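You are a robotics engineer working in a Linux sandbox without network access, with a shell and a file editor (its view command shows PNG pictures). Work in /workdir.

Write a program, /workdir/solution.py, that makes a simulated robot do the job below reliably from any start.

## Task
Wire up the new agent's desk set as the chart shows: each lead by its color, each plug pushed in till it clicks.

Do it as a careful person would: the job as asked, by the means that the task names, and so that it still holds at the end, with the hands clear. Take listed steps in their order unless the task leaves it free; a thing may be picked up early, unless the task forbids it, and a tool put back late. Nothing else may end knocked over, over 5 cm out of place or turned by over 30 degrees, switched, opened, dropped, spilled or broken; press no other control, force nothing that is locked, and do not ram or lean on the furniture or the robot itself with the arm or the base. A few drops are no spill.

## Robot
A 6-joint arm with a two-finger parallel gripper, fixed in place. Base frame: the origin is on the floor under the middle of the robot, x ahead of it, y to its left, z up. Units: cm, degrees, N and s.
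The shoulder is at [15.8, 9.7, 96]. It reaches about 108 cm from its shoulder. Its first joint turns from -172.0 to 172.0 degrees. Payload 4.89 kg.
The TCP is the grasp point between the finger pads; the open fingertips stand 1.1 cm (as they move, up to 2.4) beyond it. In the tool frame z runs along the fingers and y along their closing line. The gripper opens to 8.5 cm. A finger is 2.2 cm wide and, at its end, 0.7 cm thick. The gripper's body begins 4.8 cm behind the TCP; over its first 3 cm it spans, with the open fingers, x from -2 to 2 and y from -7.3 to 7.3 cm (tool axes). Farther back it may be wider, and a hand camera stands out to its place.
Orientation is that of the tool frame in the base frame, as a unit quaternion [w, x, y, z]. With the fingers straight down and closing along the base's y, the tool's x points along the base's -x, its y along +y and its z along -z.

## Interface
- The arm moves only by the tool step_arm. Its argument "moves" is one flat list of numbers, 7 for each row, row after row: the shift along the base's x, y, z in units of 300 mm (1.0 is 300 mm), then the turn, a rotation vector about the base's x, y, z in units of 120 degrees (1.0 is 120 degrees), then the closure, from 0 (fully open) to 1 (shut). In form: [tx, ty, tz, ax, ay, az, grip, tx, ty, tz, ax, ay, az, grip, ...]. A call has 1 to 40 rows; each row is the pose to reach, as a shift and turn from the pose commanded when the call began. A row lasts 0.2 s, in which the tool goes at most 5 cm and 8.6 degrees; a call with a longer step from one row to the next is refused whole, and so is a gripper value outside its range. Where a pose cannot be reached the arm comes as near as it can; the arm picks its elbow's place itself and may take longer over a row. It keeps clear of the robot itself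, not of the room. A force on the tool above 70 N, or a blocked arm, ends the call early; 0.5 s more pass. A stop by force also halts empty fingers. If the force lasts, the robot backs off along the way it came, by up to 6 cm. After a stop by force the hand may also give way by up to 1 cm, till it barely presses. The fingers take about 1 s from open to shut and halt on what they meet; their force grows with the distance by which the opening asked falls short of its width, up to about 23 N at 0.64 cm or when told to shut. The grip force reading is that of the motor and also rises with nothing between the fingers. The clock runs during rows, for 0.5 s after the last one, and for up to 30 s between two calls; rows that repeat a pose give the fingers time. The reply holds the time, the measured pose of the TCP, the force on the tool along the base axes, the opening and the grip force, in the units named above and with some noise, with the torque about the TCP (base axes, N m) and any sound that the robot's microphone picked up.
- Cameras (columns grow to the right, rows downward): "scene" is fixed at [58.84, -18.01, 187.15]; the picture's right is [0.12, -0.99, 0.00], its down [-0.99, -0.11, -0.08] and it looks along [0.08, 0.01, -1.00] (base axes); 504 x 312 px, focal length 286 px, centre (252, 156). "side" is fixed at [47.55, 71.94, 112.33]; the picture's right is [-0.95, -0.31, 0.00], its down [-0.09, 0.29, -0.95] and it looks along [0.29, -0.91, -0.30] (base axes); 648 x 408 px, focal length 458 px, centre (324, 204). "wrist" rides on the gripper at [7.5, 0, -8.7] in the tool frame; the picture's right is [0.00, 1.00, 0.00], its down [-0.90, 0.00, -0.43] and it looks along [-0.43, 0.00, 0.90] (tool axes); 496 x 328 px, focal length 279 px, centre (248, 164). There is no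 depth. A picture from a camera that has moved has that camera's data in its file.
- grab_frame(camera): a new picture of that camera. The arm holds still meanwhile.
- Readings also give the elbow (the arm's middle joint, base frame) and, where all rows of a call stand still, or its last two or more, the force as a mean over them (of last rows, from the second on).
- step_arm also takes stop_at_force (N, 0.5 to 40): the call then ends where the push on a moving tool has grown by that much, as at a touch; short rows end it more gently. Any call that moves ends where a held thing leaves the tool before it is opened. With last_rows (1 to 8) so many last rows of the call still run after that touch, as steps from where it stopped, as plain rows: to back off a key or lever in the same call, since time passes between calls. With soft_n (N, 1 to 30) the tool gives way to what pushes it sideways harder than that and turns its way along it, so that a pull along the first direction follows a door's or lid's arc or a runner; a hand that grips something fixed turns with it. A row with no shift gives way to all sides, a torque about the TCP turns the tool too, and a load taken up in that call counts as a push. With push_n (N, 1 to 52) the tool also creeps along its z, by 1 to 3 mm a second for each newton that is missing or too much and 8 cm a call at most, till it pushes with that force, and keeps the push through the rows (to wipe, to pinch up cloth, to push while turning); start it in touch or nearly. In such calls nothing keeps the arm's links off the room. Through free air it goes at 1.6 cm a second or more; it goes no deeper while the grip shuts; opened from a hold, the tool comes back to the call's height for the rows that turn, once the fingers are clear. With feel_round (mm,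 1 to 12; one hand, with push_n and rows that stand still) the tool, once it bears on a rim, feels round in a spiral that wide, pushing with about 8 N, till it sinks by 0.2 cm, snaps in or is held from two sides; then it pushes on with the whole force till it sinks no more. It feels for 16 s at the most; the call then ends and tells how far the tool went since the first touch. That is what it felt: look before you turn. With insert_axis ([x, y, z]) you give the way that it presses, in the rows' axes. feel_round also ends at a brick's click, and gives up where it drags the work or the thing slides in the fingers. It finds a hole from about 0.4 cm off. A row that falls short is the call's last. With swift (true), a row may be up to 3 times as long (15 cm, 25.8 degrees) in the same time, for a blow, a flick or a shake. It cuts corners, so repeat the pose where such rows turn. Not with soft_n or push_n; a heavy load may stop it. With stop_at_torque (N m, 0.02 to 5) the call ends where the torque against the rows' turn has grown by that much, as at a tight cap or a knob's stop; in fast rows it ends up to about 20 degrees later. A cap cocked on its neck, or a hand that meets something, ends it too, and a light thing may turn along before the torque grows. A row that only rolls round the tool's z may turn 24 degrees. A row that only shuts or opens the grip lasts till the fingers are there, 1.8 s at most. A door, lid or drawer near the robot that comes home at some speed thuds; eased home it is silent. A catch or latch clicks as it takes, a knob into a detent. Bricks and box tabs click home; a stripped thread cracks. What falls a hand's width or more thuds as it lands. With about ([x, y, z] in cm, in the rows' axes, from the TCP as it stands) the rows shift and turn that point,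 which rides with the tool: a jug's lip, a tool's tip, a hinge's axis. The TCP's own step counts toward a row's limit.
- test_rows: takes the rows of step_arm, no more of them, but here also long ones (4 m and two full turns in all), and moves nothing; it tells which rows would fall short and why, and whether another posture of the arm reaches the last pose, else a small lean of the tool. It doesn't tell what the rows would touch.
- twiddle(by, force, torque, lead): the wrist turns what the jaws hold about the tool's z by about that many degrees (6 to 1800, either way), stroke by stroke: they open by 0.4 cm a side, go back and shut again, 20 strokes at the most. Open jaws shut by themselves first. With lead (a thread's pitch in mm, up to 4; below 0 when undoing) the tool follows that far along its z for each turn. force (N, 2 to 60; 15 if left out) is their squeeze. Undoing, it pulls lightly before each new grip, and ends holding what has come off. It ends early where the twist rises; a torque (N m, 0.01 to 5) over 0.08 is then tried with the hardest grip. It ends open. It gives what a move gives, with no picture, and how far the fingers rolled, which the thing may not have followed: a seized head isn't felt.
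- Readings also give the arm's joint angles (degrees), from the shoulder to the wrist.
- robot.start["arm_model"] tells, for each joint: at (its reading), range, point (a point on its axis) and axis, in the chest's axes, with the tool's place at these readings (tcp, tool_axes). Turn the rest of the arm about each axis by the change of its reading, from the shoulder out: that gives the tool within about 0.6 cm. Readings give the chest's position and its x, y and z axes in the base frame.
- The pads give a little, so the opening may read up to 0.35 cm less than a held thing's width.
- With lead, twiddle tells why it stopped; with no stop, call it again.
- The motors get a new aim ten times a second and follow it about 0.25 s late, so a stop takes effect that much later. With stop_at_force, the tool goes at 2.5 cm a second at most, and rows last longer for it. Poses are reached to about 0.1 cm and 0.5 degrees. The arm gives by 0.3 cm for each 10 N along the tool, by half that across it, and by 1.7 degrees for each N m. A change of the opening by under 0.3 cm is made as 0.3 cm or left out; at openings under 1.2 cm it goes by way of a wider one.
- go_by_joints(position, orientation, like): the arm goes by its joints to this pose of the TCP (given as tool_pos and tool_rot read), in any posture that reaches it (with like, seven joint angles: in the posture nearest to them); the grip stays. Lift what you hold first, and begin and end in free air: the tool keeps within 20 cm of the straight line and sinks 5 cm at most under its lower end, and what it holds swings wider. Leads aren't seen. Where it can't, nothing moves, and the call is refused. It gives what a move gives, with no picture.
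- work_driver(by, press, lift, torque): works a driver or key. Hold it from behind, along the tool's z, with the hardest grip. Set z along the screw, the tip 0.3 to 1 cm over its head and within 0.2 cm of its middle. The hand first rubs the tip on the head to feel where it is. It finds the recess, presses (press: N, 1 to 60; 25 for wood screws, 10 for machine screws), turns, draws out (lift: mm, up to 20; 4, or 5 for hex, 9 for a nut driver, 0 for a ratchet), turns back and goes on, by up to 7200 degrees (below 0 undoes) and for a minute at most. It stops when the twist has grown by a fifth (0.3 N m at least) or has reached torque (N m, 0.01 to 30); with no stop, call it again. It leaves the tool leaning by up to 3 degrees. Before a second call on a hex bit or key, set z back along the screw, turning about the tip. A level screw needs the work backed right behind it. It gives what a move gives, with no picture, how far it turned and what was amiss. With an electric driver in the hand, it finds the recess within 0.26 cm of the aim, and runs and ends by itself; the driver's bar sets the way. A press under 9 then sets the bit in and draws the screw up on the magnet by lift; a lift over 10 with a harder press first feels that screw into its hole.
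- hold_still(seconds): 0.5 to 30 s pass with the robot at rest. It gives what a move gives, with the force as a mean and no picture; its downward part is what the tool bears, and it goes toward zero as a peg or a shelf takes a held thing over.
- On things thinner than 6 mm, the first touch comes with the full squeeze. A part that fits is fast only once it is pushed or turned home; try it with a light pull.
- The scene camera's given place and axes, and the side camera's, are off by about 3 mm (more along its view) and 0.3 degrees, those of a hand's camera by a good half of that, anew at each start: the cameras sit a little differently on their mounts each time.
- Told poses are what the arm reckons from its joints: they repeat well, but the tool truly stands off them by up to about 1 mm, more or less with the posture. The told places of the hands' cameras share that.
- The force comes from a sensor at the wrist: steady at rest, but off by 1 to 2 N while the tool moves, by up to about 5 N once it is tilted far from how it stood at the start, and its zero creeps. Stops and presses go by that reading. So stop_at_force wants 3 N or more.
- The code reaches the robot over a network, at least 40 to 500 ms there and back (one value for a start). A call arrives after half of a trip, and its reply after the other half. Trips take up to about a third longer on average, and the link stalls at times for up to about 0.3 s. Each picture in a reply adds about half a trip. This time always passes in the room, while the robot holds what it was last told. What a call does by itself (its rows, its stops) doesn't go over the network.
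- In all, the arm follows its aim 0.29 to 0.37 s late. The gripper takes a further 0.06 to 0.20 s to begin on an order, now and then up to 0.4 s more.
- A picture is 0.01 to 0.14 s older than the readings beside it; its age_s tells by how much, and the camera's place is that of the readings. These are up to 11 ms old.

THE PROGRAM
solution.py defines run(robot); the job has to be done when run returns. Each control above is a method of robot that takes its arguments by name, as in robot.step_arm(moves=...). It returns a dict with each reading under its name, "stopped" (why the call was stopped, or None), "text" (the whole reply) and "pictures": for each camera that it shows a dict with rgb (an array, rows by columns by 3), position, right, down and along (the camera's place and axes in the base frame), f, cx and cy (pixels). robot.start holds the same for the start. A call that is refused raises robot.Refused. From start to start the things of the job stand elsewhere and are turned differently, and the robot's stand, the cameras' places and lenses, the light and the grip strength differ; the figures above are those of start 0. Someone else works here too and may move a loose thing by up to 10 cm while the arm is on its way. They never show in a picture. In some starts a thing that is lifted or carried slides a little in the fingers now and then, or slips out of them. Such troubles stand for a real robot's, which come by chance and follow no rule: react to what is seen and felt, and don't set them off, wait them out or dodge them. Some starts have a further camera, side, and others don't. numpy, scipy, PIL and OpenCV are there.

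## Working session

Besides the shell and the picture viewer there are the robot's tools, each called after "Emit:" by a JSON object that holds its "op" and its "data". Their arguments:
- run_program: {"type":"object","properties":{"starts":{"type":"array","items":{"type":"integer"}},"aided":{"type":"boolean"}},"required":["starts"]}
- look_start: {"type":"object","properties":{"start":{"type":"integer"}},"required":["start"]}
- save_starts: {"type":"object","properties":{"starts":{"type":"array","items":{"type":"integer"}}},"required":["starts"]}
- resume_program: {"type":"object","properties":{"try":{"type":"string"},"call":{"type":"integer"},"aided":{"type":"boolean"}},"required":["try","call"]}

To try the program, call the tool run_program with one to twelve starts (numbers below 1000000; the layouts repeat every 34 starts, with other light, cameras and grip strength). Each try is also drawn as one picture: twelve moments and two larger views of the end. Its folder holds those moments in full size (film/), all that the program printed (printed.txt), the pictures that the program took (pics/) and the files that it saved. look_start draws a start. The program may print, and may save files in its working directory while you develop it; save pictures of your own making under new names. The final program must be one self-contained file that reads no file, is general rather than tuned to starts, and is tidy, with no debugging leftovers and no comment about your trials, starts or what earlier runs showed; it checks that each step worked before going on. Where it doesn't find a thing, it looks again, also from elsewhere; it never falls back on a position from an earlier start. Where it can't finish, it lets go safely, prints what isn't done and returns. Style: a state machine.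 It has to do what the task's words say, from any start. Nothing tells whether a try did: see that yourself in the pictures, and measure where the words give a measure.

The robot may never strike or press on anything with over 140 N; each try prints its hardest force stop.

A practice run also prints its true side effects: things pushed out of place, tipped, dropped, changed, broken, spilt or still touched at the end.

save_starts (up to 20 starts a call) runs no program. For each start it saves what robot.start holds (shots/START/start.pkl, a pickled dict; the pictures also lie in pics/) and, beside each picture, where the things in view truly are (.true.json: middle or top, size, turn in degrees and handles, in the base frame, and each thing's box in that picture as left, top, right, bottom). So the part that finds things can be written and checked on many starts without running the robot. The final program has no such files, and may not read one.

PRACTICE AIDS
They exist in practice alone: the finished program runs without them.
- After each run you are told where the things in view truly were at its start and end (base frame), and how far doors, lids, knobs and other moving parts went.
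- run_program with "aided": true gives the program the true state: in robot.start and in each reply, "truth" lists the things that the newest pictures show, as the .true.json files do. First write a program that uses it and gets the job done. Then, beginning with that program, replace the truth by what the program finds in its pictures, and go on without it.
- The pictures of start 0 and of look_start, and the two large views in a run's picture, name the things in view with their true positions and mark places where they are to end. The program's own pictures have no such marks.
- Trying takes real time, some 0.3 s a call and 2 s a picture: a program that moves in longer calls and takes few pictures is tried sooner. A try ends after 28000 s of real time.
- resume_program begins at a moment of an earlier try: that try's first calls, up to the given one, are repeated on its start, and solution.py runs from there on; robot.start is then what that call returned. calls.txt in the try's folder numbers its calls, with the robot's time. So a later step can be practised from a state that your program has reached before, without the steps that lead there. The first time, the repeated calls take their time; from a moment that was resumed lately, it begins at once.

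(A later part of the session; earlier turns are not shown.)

```bash
cd /workdir && wc -l src/*.py && cat src/a_model.py src/b_see.py
```

```text
  289 src/a_model.py
  344 src/b_see.py
  190 src/c_plan.py
   77 src/d_arm.py
  426 src/e_job.py
 1326 total
"""Wire up the desk set as its chart shows, with the wrist camera, the force sensor and the microphone.

Units are cm, degrees and N. The "desk frame" has its origin on the table under the outlet's port,
x into the devices, y to the left along the row of ports and z up.
"""
from collections import namedtuple

import cv2
import numpy as np
from scipy import ndimage, optimize
from scipy.spatial.transform import Rotation

# ---------------------------------------------------------------- the shapes of the things

Kind = namedtuple("Kind", "width height tip hole")
AUDIO = Kind(1.1, 1.1, 1.5, (0.5, 0.5))
NETWORK = Kind(1.5, 1.3, 1.4, (1.3, 0.95))
USB = Kind(1.7, 1.0, 1.0, (1.3, 0.55))
BODY, RELIEF, CORD, CORD_LENGTH = 2.6, 1.0, 0.4, 33.0

Port = namedtuple("Port", "name y kind")
PORTS = [Port("recorder AUDIO", 42.0, AUDIO), Port("headset amp REC", 34.2, AUDIO),
         Port("headset amp PHONE", 28.8, AUDIO), Port("phone AMP", 21.0, AUDIO),
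         Port("phone NET", 15.0, NETWORK), Port("phone PC", 9.0, NETWORK),
         Port("outlet DATA", 0.0, NETWORK), Port("computer LAN", -8.5, NETWORK),
         Port("computer USB 1", -14.5, USB), Port("computer USB 2", -20.5, USB),
         Port("light USB", -28.3, USB), Port("reader USB", -36.7, USB)]
PORT_HEIGHT, BEZEL, SEATED_GAP = 3.3, 0.32, 0.2

Device = namedtuple("Device", "y width shade title_width")
DEVICES = [Device(42.0, 7.8, 0.38, 6.6), Device(31.5, 11.0, 0.17, 7.7), Device(15.0, 19.6, 0.17, 4.3),
           Device(0.0, 8.0, 0.85, 4.9), Device(-14.5, 18.4, 0.17, 7.0), Device(-28.3, 6.6, 0.17, 3.7),
           Device(-36.7, 7.8, 0.8, 5.2)]
DEVICE_FOOT, DEVICE_TOP = 0.7, 7.6
TABLE_FRONT, TABLE_RIGHT, TABLE_LEFT = -32.0, -55.0, 59.0

HUES = {"red": 4.0, "orange": 27.0, "yellow": 52.0, "green": 132.0, "blue": 213.0, "purple": 275.0}

CAMERA_AT = np.array([7.5, 0.0, -8.83])
CAMERA_AXES = np.array([[0.0, 1.0, 0.0], [-0.9027, 0.0, -0.4302], [-0.4302, 0.0, 0.9027]])
FULL_OPENING = 8.5
PAD_EDGES = [((1.30, -2.2), (1.22, 0.2)), ((0.6, 0.99), (-0.6, 1.05)), ((-1.18, 0.5), (-1.18, -0.9))]


def turn(yaw):
    return Rotation.from_euler("z", yaw, degrees=True).as_matrix()


def heading(yaw):
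    return turn(yaw)[:, 0]


def wrap(angle):
    return (angle + 180.0) % 360.0 - 180.0


class Pose(namedtuple("Pose", "x y z yaw pitch roll", defaults=[0.0, 0.0, 0.0])):
    """A pose of the hand: fingers down and leaning forward by pitch, the camera behind them."""
    DOWN = np.diag([-1.0, 1.0, -1.0])

    @classmethod
    def of(cls, position, axes):
        yaw, roll, lean = Rotation.from_matrix(axes @ cls.DOWN).as_euler("ZXY", degrees=True)
        return cls(*position, yaw, -lean, roll)

    @property
    def position(self):
        return np.array(self[:3], float)

    @property
    def axes(self):
        return Rotation.from_euler("ZXY", [self.yaw, self.roll, -self.pitch], degrees=True).as_matrix() @ self.DOWN

    def moved(self, ahead=0.0, left=0.0, up=0.0):
        return Pose(*(self.position + turn(self.yaw) @ (ahead, left, up)), *self[3:])


class Frame:
    """An upright frame within the robot's base frame."""

    def __init__(self, origin=(0.0, 0.0, 0.0), yaw=0.0):
        self.origin, self.yaw, self.axes = np.array(origin, float), yaw, turn(yaw)

    def to_base(self, points):
        return np.asarray(points, float) @ self.axes.T + self.origin

    def from_base(self, points):
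        return (np.asarray(points, float) - self.origin) @ self.axes


class View:
    """A wrist picture whose camera is placed in a given frame."""

    def __init__(self, picture, mount=(0.0, 0.0, 0.0), frame=None):
        frame = frame or Frame()
        axes = np.array([picture["right"], picture["down"], picture["along"]], float)
        self.position = frame.from_base(np.array(picture["position"], float) + np.asarray(mount) @ axes)
        self.axes = axes @ frame.axes
        self.rgb = np.asarray(picture["rgb"], np.uint8)
        self.grey = self.rgb.astype(np.float32).mean(axis=2)
        self.focal = float(picture["f"])
        self.centre = np.array([picture["cx"], picture["cy"]], float) - 0.5
        self.mount = np.asarray(mount, float)

    def pixel(self, in_camera):
        return self.centre + self.focal * in_camera[..., :2] / np.maximum(in_camera[..., 2:], 0.5)

    def project(self, points):
        return self.pixel((np.asarray(points, float) - self.position) @ self.axes.T)

    def project_tool(self, points):
        return self.pixel((np.asarray(points, float) - CAMERA_AT) @ CAMERA_AXES.T - self.mount)

    def rays(self, pixels):
        flat = (np.asarray(pixels, float) - self.centre) / self.focal
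        return flat @ self.axes[:2] + self.axes[2]

    def sample(self, image, points, outside=0.0):
        """The image's values at a grid of points."""
        at = self.project(points).astype(np.float32)
        return cv2.remap(image, at[..., 0], at[..., 1], cv2.INTER_LINEAR,
                         borderMode=cv2.BORDER_CONSTANT, borderValue=(outside,) * 4)


def values_at(image, pixels):
    return ndimage.map_coordinates(image, [pixels[..., 1], pixels[..., 0]], order=1, mode="nearest")


def peak(scores):
    """The highest score, with its row and column to a fraction of a cell."""
    row, column = np.unravel_index(np.argmax(scores), scores.shape)

    def fraction(line, i):
        if not 0 < i < len(line) - 1:
            return float(i)
        bend = line[i - 1] - 2.0 * line[i] + line[i + 1]
        return i + (0.5 * (line[i - 1] - line[i + 1]) / bend if bend < 0 else 0.0)

    return float(scores[row, column]), fraction(scores[:, column], row), fraction(scores[row], column)


# ---------------------------------------------------------------- the camera's mount and the desk set

def measure_mount(views):
    """How far the camera sits off its told place (camera axes), from the outlines of the open pads."""
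    image = np.mean([np.log(view.rgb[..., 0] + 20.0) for view in views], axis=0)
    image = cv2.GaussianBlur(image, (0, 0), 0.8)
    view, points, outward = views[0], [], []
    for side in (-1.0, 1.0):
        y = side * FULL_OPENING / 2
        middle = view.project_tool([0.0, y, -0.5])
        for (x0, z0), (x1, z1) in PAD_EDGES:
            edge = np.linspace([x0, y, z0], [x1, y, z1], 14)
            first, last = view.project_tool(edge[[0, -1]])
            normal = np.array([last[1] - first[1], first[0] - last[0]]) / np.linalg.norm(last - first)
            points.append((edge - CAMERA_AT) @ CAMERA_AXES.T)
            outward.append(np.tile(normal * np.sign(normal @ (first - middle)), (len(edge), 1)))
    points, outward = np.concatenate(points), np.concatenate(outward)

    def contrast(offsets):
        at = view.pixel(points - np.asarray(offsets)[..., None, :])
        step = values_at(image, at + outward) - values_at(image, at - outward)
        return np.tanh(1.5 * step).mean(axis=-1)

    span = np.arange(-0.6, 0.61, 0.05)
    grid = np.stack(np.meshgrid(span, span, span), axis=-1).reshape(-1, 3)
    start = grid[np.argmax(contrast(grid))]
    simplex = start + 0.03 * np.vstack([np.zeros(3), np.eye(3)])
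    return optimize.minimize(lambda offset: -contrast(offset), start, method="Nelder-Mead",
                             options={"initial_simplex": simplex, "xatol": 2e-3}).x


def front_shades(y, z):
    """The expected brightness of the devices' fronts at the given places."""
    shades = np.full(np.broadcast(y, z).shape, 0.5, np.float32)
    for device in DEVICES:
        across = abs(y - device.y)
        shades[(across < device.width / 2 + 0.7) & (z > DEVICE_FOOT)] = device.shade
        shades[(across < device.title_width / 2) & (abs(z - 6.55) < 0.42)] = 0.5 * device.shade + 0.27
    for port in PORTS:
        across, up = abs(y - port.y), abs(z - PORT_HEIGHT)
        label = (across < 1.3) & (abs(z - 4.9) < 0.42)
        shades[label] = 0.5 * shades[label] + 0.27
        if port.kind is AUDIO:
            beyond = np.hypot(across, up) - port.kind.hole[0] / 2
        else:
            beyond = np.maximum(across - port.kind.hole[0] / 2, up - port.kind.hole[1] / 2)
        shades[beyond < BEZEL] = 0.62
        shades[beyond < 0] = 0.12
    return shades


def front_pattern(ys, zs, blur):
    """front_shades on a grid, without jagged edges and blurred by so many cells."""
    cell = abs(ys[1] - ys[0])
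    shifts = cell * np.array([-0.375, -0.125, 0.125, 0.375])
    shades = np.mean([front_shades(ys[None] + dy, zs[:, None] + dz) for dy in shifts for dz in shifts], axis=0)
    return cv2.GaussianBlur(shades, (0, 0), blur)


def upright_grid(ys, zs, x=0.0):
    y, z = np.meshgrid(ys, zs)
    return np.stack([np.full_like(y, x), y, z], axis=-1)


def find_desk_set(view):
    """Where the row of devices stands in a wide view: how well it fits, and its frame."""
    grey = np.log(cv2.GaussianBlur(view.grey, (0, 0), 0.7) + 15.0)
    left, top = 45.5, 7.4

    def detail(image, cell):
        known, size = np.isfinite(image), (int(3.0 / cell) | 1,) * 2
        image = np.where(known, image - image[known].mean(), 0.0) if known.any() else np.zeros_like(image)
        around = cv2.blur(image, size) / np.maximum(cv2.blur(known.astype(np.float32), size), 0.01)
        return (image - 0.85 * around) * known

    def search(cell, yaws, distances, ys, zs):
        pattern = front_pattern(np.arange(left, -40.5, -cell), np.arange(top, -1.0, -cell), 0.25 / cell)
        pattern = detail(np.log(pattern + 0.06), cell)
        best = (-1.0, None, None)
        for yaw in yaws:
            plane = Frame(view.position, yaw).to_base(upright_grid(ys, zs))
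            for distance in distances:
                seen = detail(view.sample(grey, plane + distance * heading(yaw), np.nan), cell)
                seen[::2, ::2] += 0.01
                scores = cv2.matchTemplate(seen, pattern, cv2.TM_CCOEFF_NORMED)
                score, row, column = peak(scores)
                if score > best[0]:
                    place = np.array([distance, ys[0] - cell * column - left, zs[0] - cell * row - top])
                    best = (score, place, yaw)
        return best

    ahead = np.degrees(np.arctan2(view.axes[2, 1], view.axes[2, 0]))
    _, place, yaw = search(0.4, ahead + np.arange(-30.0, 31.0, 2.0), np.arange(26.0, 72.0, 1.0),
                           np.arange(80.0, -80.0, -0.4), np.arange(-20.0, -60.0, -0.4))
    for yaw_step, step in ((1.0, 0.5), (0.3, 0.15)):
        score, place, yaw = search(0.2, yaw + yaw_step * np.arange(-3, 4), place[0] + step * np.arange(-5, 6),
                                   np.arange(place[1] + 50.0, place[1] - 45.0, -0.2),
                                   np.arange(place[2] + 11.0, place[2] - 5.0, -0.2))
    return score, Frame(Frame(view.position, yaw).to_base(place), yaw)


def spot_port(view, port, reach):
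    """The pixel of a port's middle in a view placed in the desk frame, or None where it isn't clear."""
    cell, half = 0.05, (1.5, 1.1)
    ys = port.y + np.arange(half[0] + reach, -half[0] - reach - 1e-6, -cell)
    zs = PORT_HEIGHT + np.arange(half[1] + reach, -half[1] - reach - 1e-6, -cell)
    seen = view.sample(view.grey, upright_grid(ys, zs), np.nan)
    if np.isnan(seen).any():
        return None
    margin = int(round(reach / cell))
    pattern = front_pattern(ys[margin:-margin], zs[margin:-margin], 1.6)
    score, row, column = peak(cv2.matchTemplate(seen, pattern, cv2.TM_CCOEFF_NORMED))
    if score < 0.8:
        return None
    return view.project([0.0, port.y - cell * (column - margin), PORT_HEIGHT - cell * (row - margin)])


def port_aside(view, port):
    """How far a port stands to the left of its place, seen over the plug that is held before it; 0 if unclear."""
    cell, margin = 0.03, 12
    across, up = (round((size / 2 + 0.2) / cell) + margin for size in port.kind.hole)
    ys, zs = port.y - cell * np.arange(-across, across + 1), PORT_HEIGHT + cell * np.arange(up, -margin - 2, -1)
    pattern = front_pattern(ys, zs, 2.0)[margin:-margin, margin:-margin]
    score, _, column = peak(cv2.matchTemplate(view.sample(view.grey, upright_grid(ys, zs)), pattern, cv2.TM_CCOEFF_NORMED))
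    return -cell * (column - margin) if score > 0.7 else 0.0


def refine_desk_set(pictures, mount, desk):
    """Fit the desk frame to the ports in near views: the frame, the ports that agree and their error."""
    for reach in (1.2, 0.4):
        sightings = []
        for picture in pictures:
            in_desk, in_base = View(picture, mount, desk), View(picture, mount)
            spots = [(port, spot_port(in_desk, port, reach)) for port in PORTS]
            sightings += [(in_base, port, pixel) for port, pixel in spots if pixel is not None]
        if len(sightings) < 8:
            return desk, set(), np.inf

        def misses(x):
            frame = Frame(x[:3], x[3])
            return np.concatenate([view.project(frame.to_base([0.0, port.y, PORT_HEIGHT])) - pixel
                                   for view, port, pixel in sightings])

        fit = optimize.least_squares(misses, np.append(desk.origin, desk.yaw), loss="soft_l1", f_scale=0.7)
        desk = Frame(fit.x[:3], fit.x[3])
    errors = np.linalg.norm(fit.fun.reshape(-1, 2), axis=1)
    agree = {port for (_, port, _), error in zip(sightings, errors) if error < 2.5}
    return desk, agree, float(np.median(errors))


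# ---------------------------------------------------------------- colours and the chart

FAINT = {"red": 0.30, "orange": 0.33, "yellow": 0.35, "green": 0.21, "blue": 0.24, "purple": 0.20}


def tints(rgb, white):
    """Each pixel's hue, strength of colour and channels, measured against the colour of a neutral ground."""
    level = cv2.GaussianBlur(rgb.astype(np.float32), (0, 0), 0.6)
    level *= 1.0 + 0.15 * np.clip((level - 244.0) / 10.0, 0.0, 1.0)  # allows for overexposure
    ratio = (level + 4.0) / (white + 4.0)
    red, green, blue = np.moveaxis(ratio / ratio.max(axis=2, keepdims=True), 2, 0)
    a, b = red - (green + blue) / 2, 0.866 * (green - blue)
    return np.degrees(np.arctan2(b, a)), np.hypot(a, b), ratio


def exceeds(values, limit):
    """A soft test: 0 well below the limit, 1 well above it."""
    return np.clip(0.5 + 1.7 * (values / limit - 1.0), 0.0, 1.0).astype(np.float32)


def colour_shares(rgb, white):
    """For each lead colour, how surely each pixel has it (0 to 1)."""
    hue, strength, ratio = tints(rgb, white)
    gaps = {colour: abs(wrap(hue - centre)) for colour, centre in HUES.items()}
    nearest = np.minimum(np.min(list(gaps.values()), axis=0), 45.0)
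    return {colour: exceeds(strength, FAINT[colour]) * (gap <= nearest) * (ratio.min(axis=2) < 0.95)
            * exceeds(ratio.max(axis=2), 0.5 if colour in ("orange", "yellow") else 0.1)
            for colour, gap in gaps.items()}


def shaded_share(rgb, white, colour):
    """How surely each pixel has a colour, in deep shade too; a like colour may be taken for it."""
< truncated lines 331-351 >
...ed = ((share > 0.5) & sheet).astype(np.uint8)
        count, parts, sizes, _ = cv2.connectedComponentsWithStats(cv2.morphologyEx(inked, cv2.MORPH_OPEN, np.ones((5, 3))))
        signs = []
        for part in 1 + np.argsort(-sizes[1:, cv2.CC_STAT_AREA])[:2]:
            rows, columns = np.nonzero(parts == part)
            signs.append((columns[rows < rows.min() + 5].mean(), rows.min(), colour))
        if len(signs) < 2:
            return None
        ends += signs
    ends.sort()
    columns, rows, wiring = zip(*ends)
    in_a_row = np.ptp(rows - np.polyval(np.polyfit(columns, rows, 1), columns)) < 0.05 * np.ptp(columns)
    kinds_match = all(len({port.kind for port, own in zip(PORTS, wiring) if own == colour}) == 1 for colour in HUES)
    return list(wiring) if in_a_row and kinds_match else None


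# ---------------------------------------------------------------- the hand's shape

def fingertip_reach(opening):
    """How far the fingertips stand beyond the TCP."""
    return np.sqrt(5.7 ** 2 - (opening / 2 - 0.4) ** 2) - 3.25


def fingertip_drop(pitch):
    """How far the nearly shut fingertips reach below the TCP."""
    return 2.42 * np.cos(np.radians(pitch)) + 1.1 * np.sin(np.radians(pitch))


def finger_slices(opening):
    """A finger with its links in the tool frame: for each z, the half depth in x and the inner and outer y."""
    half, tip = opening / 2, fingertip_reach(opening)
    return [(tip, 1.15, half, half + 0.75), (tip - 1.2, 1.15, half, half + 1.1), (tip - 3.0, 1.4, half, half + 2.1),
            (tip - 4.5, 2.0, half, half + 3.0), (-5.5, 2.0, 0.5, 6.3 + 0.12 * opening), (-8.0, 2.0, 0.0, 7.0)]


def hand_points(opening):
    """Points on the outside of the gripper, the camera and the wrist, in the tool frame."""
    slices = np.array(finger_slices(opening))
    slices = np.concatenate([np.linspace(a, b, 4) for a, b in zip(slices, slices[1:])])
    points = [(sx * depth, sy * outer, z) for z, depth, _, outer in slices for sx in (-1, 1) for sy in (-1, 0, 1)]
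    points += [(4.2 * np.cos(a), 4.2 * np.sin(a), z) for a in np.arange(12) * np.pi / 6 for z in (-8.0, -12.0, -17.0)]
    points += [(x, y, z) for x in (6.0, 10.0) for y in (-1.8, 1.8) for z in (-7.5, -12.0)]
    points += [(-5.0, y, z) for y in (-2.0, 2.0) for z in (-7.0, -11.0)]
    return np.array(points)


def hidden_by_fingers(view, opening):
    hidden = np.zeros(view.grey.shape, np.uint8)
    slices = finger_slices(opening)[:-1]
    for side in (-1.0, 1.0):
        for pair in zip(slices, slices[1:]):
            corners = [(x, side * y, z) for z, depth, *ys in pair for x in (-depth, depth) for y in ys]
            cv2.fillConvexPoly(hidden, cv2.convexHull(np.round(view.project_tool(corners)).astype(np.int32)), 1)
    return cv2.dilate(hidden, np.ones((5, 5))) > 0


# ---------------------------------------------------------------- the leads on the table

class Plug(namedtuple("Plug", "colour kind x y yaw fit", defaults=[0.0])):
    """A plug lying on the table: its body's middle, the way its tip points and how well its outline fits."""

    @property
    def frame(self):
        return Frame((self.x, self.y, 0.0), self.yaw)

    @property
    def place(self):
        return np.array([self.x, self.y])

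    def along(self, distance):
        return self.place + np.multiply.outer(distance, heading(self.yaw)[:2])

    def parts(self):
        return [self.frame.to_base(part + (0.0, 0.0, self.kind.height / 2)) for part in plug_parts(self.kind)]


def box_corners(back, front, width, height):
    return np.array([(x, y * width / 2, z * height / 2) for x in (back, front) for y in (-1, 1) for z in (-1, 1)])


def plug_parts(kind):
    """The corners of a plug's body, strain relief and tip about the body's middle, x toward the tip."""
    ring = np.array([(0.0, np.cos(a), np.sin(a)) for a in np.arange(8) * np.pi / 4])
    relief = np.concatenate([0.4 * ring - (BODY / 2, 0, 0), 0.27 * ring - (BODY / 2 + RELIEF, 0, 0)])
    body = np.concatenate([box_corners(-BODY / 2, BODY / 2, kind.width - 0.16, kind.height - 0.16),
                           box_corners(0.08 - BODY / 2, BODY / 2 - 0.08, kind.width - 0.04, kind.height - 0.04)])
    return body, relief, box_corners(BODY / 2, BODY / 2 + kind.tip, *kind.hole)


def seated_middle(port):
    return np.array([-BODY / 2 - SEATED_GAP, port.y, PORT_HEIGHT])


class Patch:
    """A part of a picture in which outlines are drawn at three times its resolution."""
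    ZOOM = 3

    def __init__(self, view, middle, radius):
        self.view, self.scale = view, view.focal / max((middle - view.position) @ view.axes[2], 5.0)
        self.corner = np.round(view.project(middle) - radius * self.scale)
        self.size = int(2 * radius * self.scale) * self.ZOOM

    def cut(self, image):
        steps = np.arange(self.size, dtype=np.float32) / self.ZOOM
        columns, rows = np.meshgrid(steps + np.float32(self.corner[0]), steps + np.float32(self.corner[1]))
        return cv2.remap(image.astype(np.float32), columns, rows, cv2.INTER_LINEAR)

    def fill(self, *solids):
        drawn = np.zeros((self.size, self.size), np.uint8)
        for corners in solids:
            pixels = np.round((self.view.project(corners) - self.corner) * self.ZOOM * 16).astype(np.int32)
            cv2.fillConvexPoly(drawn, cv2.convexHull(pixels), 1, shift=4)
        return drawn


def mean_over(image, mask):
    return float((image * mask).sum() / max(mask.sum(), 1))


def climb(score, start, steps):
    """Maximise a score from a start, with first steps of the given sizes."""
    simplex = np.asarray(start, float) + np.vstack([np.zeros(len(steps)), np.diag(steps)])
    return optimize.minimize(lambda x: -score(x), start, method="Nelder-Mead",
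                             options={"initial_simplex": simplex, "xatol": 0.01, "fatol": 1.0, "maxfev": 120}).x


def flat_grid(xs, ys, height):
    x, y = np.meshgrid(xs, ys, indexing="ij")
    return np.stack([x, y, np.full_like(x, height)], axis=-1)


CELL = 0.2
MAP_X, MAP_Y = np.arange(TABLE_FRONT - 2.0, 0.0, CELL), np.arange(TABLE_RIGHT, TABLE_LEFT, CELL)


class TableView:
    """The colours on the table in one view that is placed in the desk frame."""

    def __init__(self, view, opening, plugged):
        self.view = view
        rows, columns = np.indices(view.grey.shape)
        rays = view.rays(np.stack([columns, rows], axis=-1))
        distance = view.position[2] / np.maximum(-rays[..., 2], 0.05)
        x, y = (view.position[axis] + distance * rays[..., axis] for axis in (0, 1))
        clear = ~hidden_by_fingers(view, opening) & (x > TABLE_FRONT) & (y > TABLE_RIGHT) & (y < TABLE_LEFT)
        table = clear & (x < -0.8)
        self.white = np.median(view.rgb[table | ~table.any()], axis=0).astype(np.float32)
        size = int(min(5.0 * view.focal / view.position[2], 121)) | 1
        ground = np.where(table[..., None], view.rgb, self.white).astype(np.uint8)
        ground = cv2.medianBlur(cv2.copyMakeBorder(ground, *[size] * 4, cv2.BORDER_REFLECT), size)
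        shares = colour_shares(view.rgb, ground[size:-size, size:-size].astype(np.float32))
        self.shown = (clear & (x < 0.3)).astype(np.float32)
        self.loose = self.shown * self.outside(
            box_corners(-BODY / 2 - RELIEF, BODY / 2, port.kind.width + 0.3, port.kind.height + 0.3) + seated_middle(port)
            for port in plugged)
        coloured = exceeds(tints(view.rgb, self.white)[1], 0.2)
        self.shares = {colour: np.minimum(share, coloured) * self.loose for colour, share in shares.items()}
        self.anything = np.max(list(self.shares.values()), axis=0)
        self.clutter = (self.anything > 0.7).astype(np.float32)

    def outside(self, solids):
        mask = np.ones(self.view.grey.shape, np.float32)
        for corners in solids:
            cv2.fillConvexPoly(mask, cv2.convexHull(np.round(self.view.project(corners)).astype(np.int32)), 0.0)
        return mask

    def guesses(self, colour, kind, count):
        """Rough poses at which the colour has the shape of a plug with its cord."""
        share = self.view.sample(self.shares[colour], flat_grid(MAP_X, MAP_Y, 0.7 * kind.height))
        rows, columns = np.nonzero(cv2.blur(share, (5, 5)) > 0.5)
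        if not len(rows):
            return []
        top, left = max(rows.min() - 25, 0), max(columns.min() - 25, 0)
        share = share[top:rows.max() + 25, left:columns.max() + 25]
        x, y = np.meshgrid(np.arange(-22, 23) * CELL, np.arange(-22, 23) * CELL, indexing="ij")
        yaws, scores = np.arange(-180.0, 180.0, 10.0), []
        for yaw in yaws:
            cos, sin, _ = heading(yaw)
            ahead, aside = x * cos + y * sin, abs(y * cos - x * sin)
            body = (abs(ahead) < BODY / 2) & (aside < kind.width / 2)
            cord = (ahead < -BODY / 2) & (ahead > -BODY / 2 - 2.6) & (aside < 0.25)
            margin = (ahead < BODY / 2 + 1.0) & (ahead > -BODY / 2 - 1.2) & (aside < kind.width / 2 + 0.8)
            margin &= np.where(ahead < -BODY / 2 - 0.3, aside > 0.5, aside > kind.width / 2 + 0.2)
            beyond = (abs(ahead - BODY / 2 - kind.tip - 0.7) < 0.5) & (aside < 0.5)
            kernel = sum(weight * part / part.sum() for weight, part in
                         ((1.0, body), (0.3, cord), (-0.7, margin), (-0.3, beyond)))
            scores.append(cv2.filter2D(share, -1, kernel.astype(np.float32), borderType=cv2.BORDER_CONSTANT))
        best, best_yaw, found = np.max(scores, axis=0), np.argmax(scores, axis=0), []
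        for _ in range(count):
            row, column = np.unravel_index(np.argmax(best), best.shape)
            if best[row, column] < 0.55:
                break
            found.append(Plug(colour, kind, MAP_X[top + row], MAP_Y[left + column], yaws[best_yaw[row, column]]))
            cv2.circle(best, (int(column), int(row)), int(1.2 / CELL), 0.0, -1)
        return found

    def fit(self, guess):
        """The pose near a guess at which the plug's outline best covers its colour."""
        patch = Patch(self.view, np.array([guess.x, guess.y, guess.kind.height / 2]), 4.0)
        own, shown = patch.cut(self.shares[guess.colour]), patch.cut(self.loose)
        other = patch.cut(self.anything) - own
        evidence = own - (shown - own - other)

        def posed(pose):
            return guess._replace(x=pose[0], y=pose[1], yaw=wrap(20.0 * pose[2]))

        def score(pose):
            body, relief, tip = posed(pose).parts()
            solid = patch.fill(body, relief)
            return float((evidence * solid).sum() + 0.7 * (own * (patch.fill(tip) > solid)).sum())  # metal mirrors colour

        pose = climb(score, (guess.x, guess.y, guess.yaw / 20.0), (0.3, 0.3, 0.3))
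        plug = posed(climb(score, pose, (-0.1, -0.1, -0.15)))
        body, relief, tip = (patch.fill(part) for part in plug.parts())
        gap = cv2.distanceTransform(1 - (body | relief | tip), cv2.DIST_L2, 3) / (patch.scale * Patch.ZOOM)
        covered = own + 0.5 * other
        fit = 0.75 * mean_over(covered, body) + 0.25 * mean_over(covered, relief > body)
        fit -= mean_over(own, (gap > 0.15) & (gap < 0.6)) + 0.1 * mean_over(own, tip > body)
        return plug._replace(fit=fit - 0.25 * (1.0 - len(self.cord(plug, 3.0)) / 6.0))

    def plugs(self, colour, kind):
        fitted = [self.fit(guess) for guess in self.guesses(colour, kind, 4)]
        fitted += [self.fit(plug._replace(yaw=plug.yaw + 180.0)) for plug in fitted if 0.15 < plug.fit < 0.75]
        return distinct(plug for plug in fitted if plug.fit > 0.4)

    def beside(self, plug):
        """The picture of all that is coloured, but for this plug."""
        return self.clutter * cv2.erode(self.outside(plug.parts()), np.ones((3, 3)))

    def alike(self, colour):
        """The picture of a colour and of those that a thin cord of it may be taken for."""
        return np.max([share for other, share in self.shares.items() if abs(HUES[other] - HUES[colour]) < 30.0], axis=0)

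    def foreign(self, colour):
        """The picture of all that surely has another colour than this."""
        return self.clutter * (self.alike(colour) < 0.3)

    def share_within(self, image, frame, xs, ys, height):
        """The mean of an image over a level rectangle in a frame."""
        grid = flat_grid(np.linspace(*xs, 14), np.linspace(*ys, 10), height)
        return float(self.view.sample(image, frame.to_base(grid)).mean())

    def cord(self, plug, length):
        """Frames along a plug's cord, as far as it can be followed, each heading toward the plug."""
        place, yaw, frames, lost = np.append(plug.along(-BODY / 2 - RELIEF), CORD), plug.yaw, [], 0
        bends, own = np.arange(-30.0, 31.0, 5.0), np.maximum(self.shares[plug.colour], 0.8 * self.alike(plug.colour))
        while len(frames) * 0.5 < length and lost < 4:
            ways = np.array([heading(yaw + bend) for bend in bends])
            ahead = place - ways[:, None] * np.linspace(0.3, 1.6, 8)[:, None]
            across = np.cross(ways, (0.0, 0.0, 0.1))[:, None]
            scores = sum(self.view.sample(own, ahead + side * across).mean(axis=1) / 3 for side in (-1, 0, 1))
            scores -= abs(bends) / 300.0
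            lost = lost + 1 if scores.max() < 0.25 else 0
            yaw += bends[np.argmax(scores)]
            place = place - 0.5 * heading(yaw)
            frames.append(Frame((place[0], place[1], 0.0), wrap(yaw)))
        return frames[:len(frames) - lost]


def distinct(plugs):
    """The best fitting of any plugs that would share a place."""
    kept = []
    for plug in sorted(plugs, key=lambda plug: -plug.fit):
        if all(overlap(plug, other) < 0.2 for other in kept):
            kept.append(plug)
    return kept


def overlap(plug, other):
    """The share of a plug's length that lies within another plug."""
    ahead, aside, _ = other.frame.from_base(plug.frame.to_base(np.outer(np.linspace(-2.3, 2.3, 12), (1, 0, 0)))).T
    return np.mean((abs(ahead) < BODY / 2 + 1.0) & (abs(aside) < 0.7 * other.kind.width))


def rear_offset(view, colour, white, kind, middle, yaw=0.0):
    """How far a level plug's rear stands ahead and to the left of where it is expected, and how well it fits."""
    frame = Frame(middle, yaw)
    patch = Patch(view, frame.origin, 3.5)
    own, (body, relief, _) = patch.cut(shaded_share(view.rgb, white, colour)), plug_parts(kind)
    window = patch.fill(frame.to_base(box_corners(-BODY / 2 - RELIEF, -0.6, kind.width + 0.6, kind.height)))
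    parts = body, relief, box_corners(-5.0, 0.0, CORD, 0.0)

    def error(offset):
        return mean_over(abs(own - patch.fill(*(frame.to_base(part + (*offset, 0.0)) for part in parts))), window)

    ahead = left = 0.0
    for _ in range(2):
        left = min(np.arange(-0.8, 0.81, 0.04), key=lambda left: error((ahead, left)))
        ahead = min(np.arange(-1.2, 1.21, 0.04), key=lambda ahead: error((ahead, left)))
    return float(ahead), float(left), 1.0 - error((ahead, left))
```

```bash
cd /workdir && cat src/c_plan.py src/d_arm.py
```

```text
# ---------------------------------------------------------------- planning

PITCHES = (18.0, 25.0, 32.0)
SKIMMING, LOW_GRIP, HIGH_GRIP, CARRYING = 0.08, 0.12, 0.5, 6.0  # heights of the fingertips over the table
BEHIND_LOOPS = -19.5  # a plug that lies farther from the devices is clear of the cords that are plugged in
HOOK_END, REARMOST = -38.5, -23.5  # how far back a lead's loop, and a plug, may be drawn

Grip = namedtuple("Grip", "pose opening on_cord cost")


def hand_over(frame, height, pitch, ahead=0.0):
    """The pose whose nearly shut fingertips stand at a height over a frame's origin."""
    back = 2.42 * np.sin(np.radians(pitch)) + 0.1
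    return Pose(*frame.to_base((ahead - back, 0.0, height + fingertip_drop(pitch))), frame.yaw, pitch)


def carried_along(pose, old, new):
    """Where a hand's pose goes when the plug that it holds goes from an old frame to a new one."""
    position = new.to_base(old.from_base(pose.position))
    return Pose(*position, wrap(pose.yaw + new.yaw - old.yaw), pose.pitch, pose.roll)


def seating_pose(grip_pose, plug, port):
    """The hand's pose at which a plug, taken from the table at grip_pose, sits home in its port."""
    return carried_along(grip_pose, plug.frame, Frame(seated_middle(port) + (0.0, 0.0, 0.05 - plug.kind.height / 2)))


def pose_at_port(port):
    """The hand's pose at which the fingers cover both sides of a plug that sits home in a port."""
    return hand_over(Frame(seated_middle(port)), -port.kind.height / 2 - 0.35, PITCHES[0], -0.15)


def hand_is_clear(pose, opening, plugged):
    """Whether the hand keeps off the devices, their plate, the chart and the plugs that are in."""
    x, y, z = (pose.position + hand_points(opening) @ pose.axes.T).T
    limit = np.select([z < DEVICE_FOOT, z < DEVICE_TOP + 0.5, z < 19.0], [-1.1, -0.25, 0.5], 7.0)
    struck = (x > limit) & (y > PORTS[-1].y - 7.0) & (y < PORTS[0].y + 7.0)
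    for port in plugged:
        struck |= (x > -BODY - RELIEF - 0.5) & (abs(y - port.y) < port.kind.width / 2 + 0.3) & (z < PORT_HEIGHT + 1.0)
    return not struck.any()


def way_down_is_clear(pose, opening, plugged):
    return all(hand_is_clear(pose.moved(up=up), opening, plugged) for up in (0.0, 2.5, 5.0))


def under_fingers(table, image, frame, ahead, inner, outer):
    """How much of the ground that each finger sweeps is taken up."""
    return [table.share_within(image, frame, (ahead - 1.25, ahead + 1.2), (side * inner, side * outer), 0.3)
            for side in (-1.0, 1.0)]


def plugs_in_the_way(plugs, frame, ahead, outer):
    """Whether any of the plugs lies where the fingers come down."""
    for plug in plugs:
        line = plug.along(np.linspace(-BODY / 2 - 0.5, BODY / 2 + plug.kind.tip - 0.3, 9))
        x, y, _ = frame.from_base(np.column_stack([line, np.zeros(len(line))])).T
        if np.any((abs(x - ahead) < 1.1 + plug.kind.width / 2) & (abs(y) < outer + plug.kind.width / 2)):
            return True
    return False


def body_grips(plug, table, others, plugged):
    """The ways to take a plug by its body, the best first."""
    beside, half, grips = table.beside(plug), plug.kind.width / 2, []
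    foreign = table.foreign(plug.colour)
    for ahead in (0.0, -0.35, -0.7, 0.2):
        on_top = table.share_within(foreign, plug.frame, (max(ahead - 1.2, -1.1), min(ahead + 1.2, 1.1)),
                                    (0.2 - half, half - 0.2), plug.kind.height + 0.1)
        for gap in (0.6, 0.35):
            outer = half + gap + 0.85
            if plugs_in_the_way(others, plug.frame, ahead, outer):
                continue
            taken = max(under_fingers(table, beside, plug.frame, ahead, half + 0.1, outer))
            crowded = taken > 0.03
            cost = 0.6 * abs(ahead) + (0.6 - gap) + crowded * (1.5 + 3.0 * taken) + 6.0 * (on_top > 0.1)
            for pitch in PITCHES:
                pose = hand_over(plug.frame, HIGH_GRIP if crowded else LOW_GRIP, pitch, ahead)
                if way_down_is_clear(pose, 2 * (half + gap), plugged):
                    grips.append(Grip(pose, 2 * (half + gap), False, cost + (pitch - PITCHES[0]) / 20.0))
    return sorted(grips, key=lambda grip: grip.cost)


def cord_grips(plug, table, others, plugged):
    """The ways to take a plug by its cord, the best first."""
    grips = []
    for number, frame in list(enumerate(table.cord(plug, 12.0)))[2:]:
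        if frame.origin[0] < TABLE_FRONT + 2.0 or plugs_in_the_way(others, frame, 0.0, 1.5):
            continue
        taken = max(under_fingers(table, table.clutter, frame, 0.0, 0.45, 1.5))
        taken += table.share_within(table.foreign(plug.colour), frame, (-1.2, 1.2), (-0.3, 0.3), 0.3)
        for pitch in (6.0, PITCHES[0], PITCHES[-1]):
            pose = hand_over(frame, SKIMMING, pitch)
            if way_down_is_clear(pose, 1.6, plugged):
                grips.append(Grip(pose, 1.6, True, 4.0 + 0.1 * number + 20.0 * taken + pitch / 30.0))
    return sorted(grips, key=lambda grip: grip.cost)


def expected_cord(first, second):
    """Points along a cord that joins two plugs."""
    ends = [plug.along(-BODY / 2 - RELIEF) for plug in (first, second)]
    t = np.linspace(0.0, 1.0, 40)[:, None]
    for pull in np.arange(2.0, 26.0):
        near, far = (plug.along(-BODY / 2 - RELIEF - pull) for plug in (first, second))
        curve = (1 - t) ** 3 * ends[0] + 3 * t * (1 - t) ** 2 * near + 3 * t ** 2 * (1 - t) * far + t ** 3 * ends[1]
        if np.linalg.norm(np.diff(curve, axis=0), axis=1).sum() > CORD_LENGTH - 2 * RELIEF:
            break
    return curve


def plug_in(port, colour):
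    return Plug(colour, port.kind, *seated_middle(port)[:2], 0.0)


def lies_in_loop(plugs, ports):
    """Whether a loose lead lies where the cord between two ports hangs."""
    loop = expected_cord(*(plug_in(port, None) for port in ports))
    outline = np.vstack([(0.0, ports[0].y), loop, (0.0, ports[1].y)]).astype(np.float32)
    points = [plug.place for plug in plugs] + list(expected_cord(*plugs))
    return any(cv2.pointPolygonTest(outline, (float(x), float(y)), True) > -3.0 for x, y in points)


def trouble_of_pull(plugs, ports):
    """The cost of drawing a lead back: by how far it has to go, and how far from its ports it then lies."""
    x, y = np.mean([plug.place for plug in plugs], axis=0)
    return 5.0 + 0.1 * x + 0.1 * abs(y - np.mean([port.y for port in ports]))


def next_move(ends, ports):
    """The sighting and port to begin with, so that the lead's two ends never cross, which would twist the cord."""
    if len(ends) == 1:
        return ends[0], min(ports, key=lambda port: abs(port.y - ends[0].plug.y))
    first, second = (end.plug for end in ends)
    way = heading(first.yaw) + heading(second.yaw) + (0.3, 0.0, 0.0)
    left, right = ends if way[0] * (first.y - second.y) > way[1] * (first.x - second.x) else ends[::-1]
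    if ports[0].y - right.plug.y > left.plug.y - ports[1].y:
        return left, ports[0]
    return right, ports[1]


def share_covered(plug, table):
    """How much of a cord's breadth another cord hides, at the worst place."""
    foreign = table.foreign(plug.colour)
    return max([table.share_within(foreign, frame, (-0.25, 0.25), (-0.1, 0.1), CORD)
                for frame in [plug.frame] + table.cord(plug, 16.0)])


def leg_points(plug, table):
    """Points 0.5 cm apart along the first 14 cm of a plug's cord, straight on where it isn't seen."""
    frames = [Frame((*plug.along(-BODY / 2 - RELIEF), 0.0), plug.yaw)] + table.cord(plug, 14.0)
    unseen = [frames[-1].to_base((-0.5 * k, 0.0, 0.0)) for k in range(1, 30 - len(frames))]
    return np.array([frame.origin for frame in frames] + unseen)


def hook_path(ends):
    """Frames from within a loose lead's loop to behind it; none if the fingers would catch another cord there."""
    legs = [leg_points(*end) for end in ends]
    middle, gaps = np.mean(legs, axis=0), np.linalg.norm(legs[0] - legs[1], axis=1)
    ahead = middle[0] - middle[-1]
    yaw = float(np.clip(np.degrees(np.arctan2(ahead[1], ahead[0])), -45.0, 45.0))
    frames = [Frame(point, yaw) for point in middle]
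    frames += [Frame((x, middle[-1][1], 0.0)) for x in np.arange(HOOK_END, middle[-1][0] - 1.0, 1.5)[::-1]]

    def taken(images, frame):
        return max(table.share_within(image, frame, (-1.6, 1.6), (-1.2, 1.2), height)
                   for (_, table), image in zip(ends, images) for height in (0.3, 1.5))

    foreign, clutter = [table.foreign(plug.colour) for plug, table in ends], [table.clutter for _, table in ends]
    first = max([number + 1 for number, frame in enumerate(frames) if taken(foreign, frame) > 0.02], default=0)
    entries = [(20.0 * taken(clutter, frames[number]) + max(3.6 - gaps[number], 0.0) + 0.02 * abs(number - 20), number)
               for number in range(first, 27)]
    cost, entry = min(entries, default=(np.inf, 0))
    return frames[entry:len(middle):3] + frames[len(middle):] if cost < 1.5 else []


def clear_spot(near, colour, table, port, others, plugged):
    """A frame on the table where a plug can be laid down and taken again by its body."""
    taken, spots = table.foreign(colour), []
    for x in np.arange(-6.0, -21.5, -1.0):
        for y in np.arange(-14.0, 14.1, 1.0) + near.y:
            spot = Frame((x, y, 0.0))
            pose = hand_over(spot, LOW_GRIP, PITCHES[0])
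            if plugs_in_the_way(others, spot, 0.0, 3.0) or not way_down_is_clear(pose, 3.0, plugged):
                continue
            unseen = 1.0 - table.share_within(table.shown, spot, (-3.0, 3.0), (-2.6, 2.6), 0.3)
            cost = 60.0 * table.share_within(taken, spot, (-3.0, 3.0), (-2.6, 2.6), 0.3) + 5.0 * unseen
            spots.append((cost + 0.08 * np.hypot(x - near.x, y - near.y) + 0.04 * np.hypot(x + 7.0, y - port.y), x, y))
    return Frame((*min(spots)[1:], 0.0)) if spots else Frame((-12.0, near.y, 0.0))


# ---------------------------------------------------------------- the arm

Sound = namedtuple("Sound", "word y")


class Arm:
    """The robot's arm and wrist camera, worked in a given frame."""

    def __init__(self, robot):
        self.robot, self.frame, self.reading = robot, Frame(), robot.start
        self.mount, self.opening, self.sounds = np.zeros(3), FULL_OPENING, []

    @property
    def pose(self):
        w, x, y, z = self.reading["tool_rot"]
        axes = self.frame.axes.T @ Rotation.from_quat([x, y, z, w]).as_matrix()
        return Pose.of(self.frame.from_base(self.reading["tool_pos"]), axes)

    @property
    def width(self):
        return float(self.reading["grip_width"])

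    @property
    def force(self):
        return np.array(self.reading.get("mean force", self.reading["force"]), float) @ self.frame.axes

    def rows(self, start, poses):
        rows = []
        for pose in poses:
            shift = self.frame.axes @ (pose.position - start.position)
            twist = self.frame.axes @ Rotation.from_matrix(pose.axes @ start.axes.T).as_rotvec(degrees=True)
            rows += [*(shift / 30.0), *(twist / 120.0), 1.0 - self.opening / FULL_OPENING]
        return [float(value) for value in rows]

    def note(self, reply):
        """Keep what the microphone picked up, with the place along the desk at which the hand was."""
        self.sounds += [Sound(word, self.pose.y) for word in str(reply.get("heard") or "").replace(",", " ").split()]
        return reply

    def call(self, rows, **options):
        """One call of step_arm; tells whether it ran to its end."""
        self.reading = self.note(self.robot.step_arm(moves=rows, **options))
        return not self.reading["stopped"]

    def rest(self):
        """Stand still for a moment, for a steady reading of the force."""
        self.call(self.rows(self.pose, [self.pose] * 2))

    def move(self, *path, step=4.0, hold=1, opening=None, **options):
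        """Go through the poses in rows of at most the given step; tells whether the last was reached."""
        self.opening = self.opening if opening is None else opening
        poses, last = [], self.pose
        for goal in path:
            change = np.subtract(goal, last)
            count = int(max(np.linalg.norm(change[:3]) / step, np.linalg.norm(change[3:]) / 7.0)) + 1
            poses += [Pose(*(np.add(last, change * k / count))) for k in range(1, count + 1)]
            last = goal
        while poses:
            part, poses = poses[:22], poses[22:]
            if not self.call(self.rows(self.pose, part + part[-1:] * (0 if poses else hold)), **options):
                return False
        return True

    def set_opening(self, opening):
        self.opening, pose = opening, self.pose
        self.call(self.rows(pose, [pose] * 4))

    def reaches(self, pose):
        return "would fall short" not in self.robot.test_rows(moves=self.rows(self.pose, [pose]))

    def picture(self):
        return self.note(self.robot.grab_frame(camera="wrist"))["pictures"]["wrist"]

    def view(self):
        return View(self.picture(), self.mount, self.frame)
```

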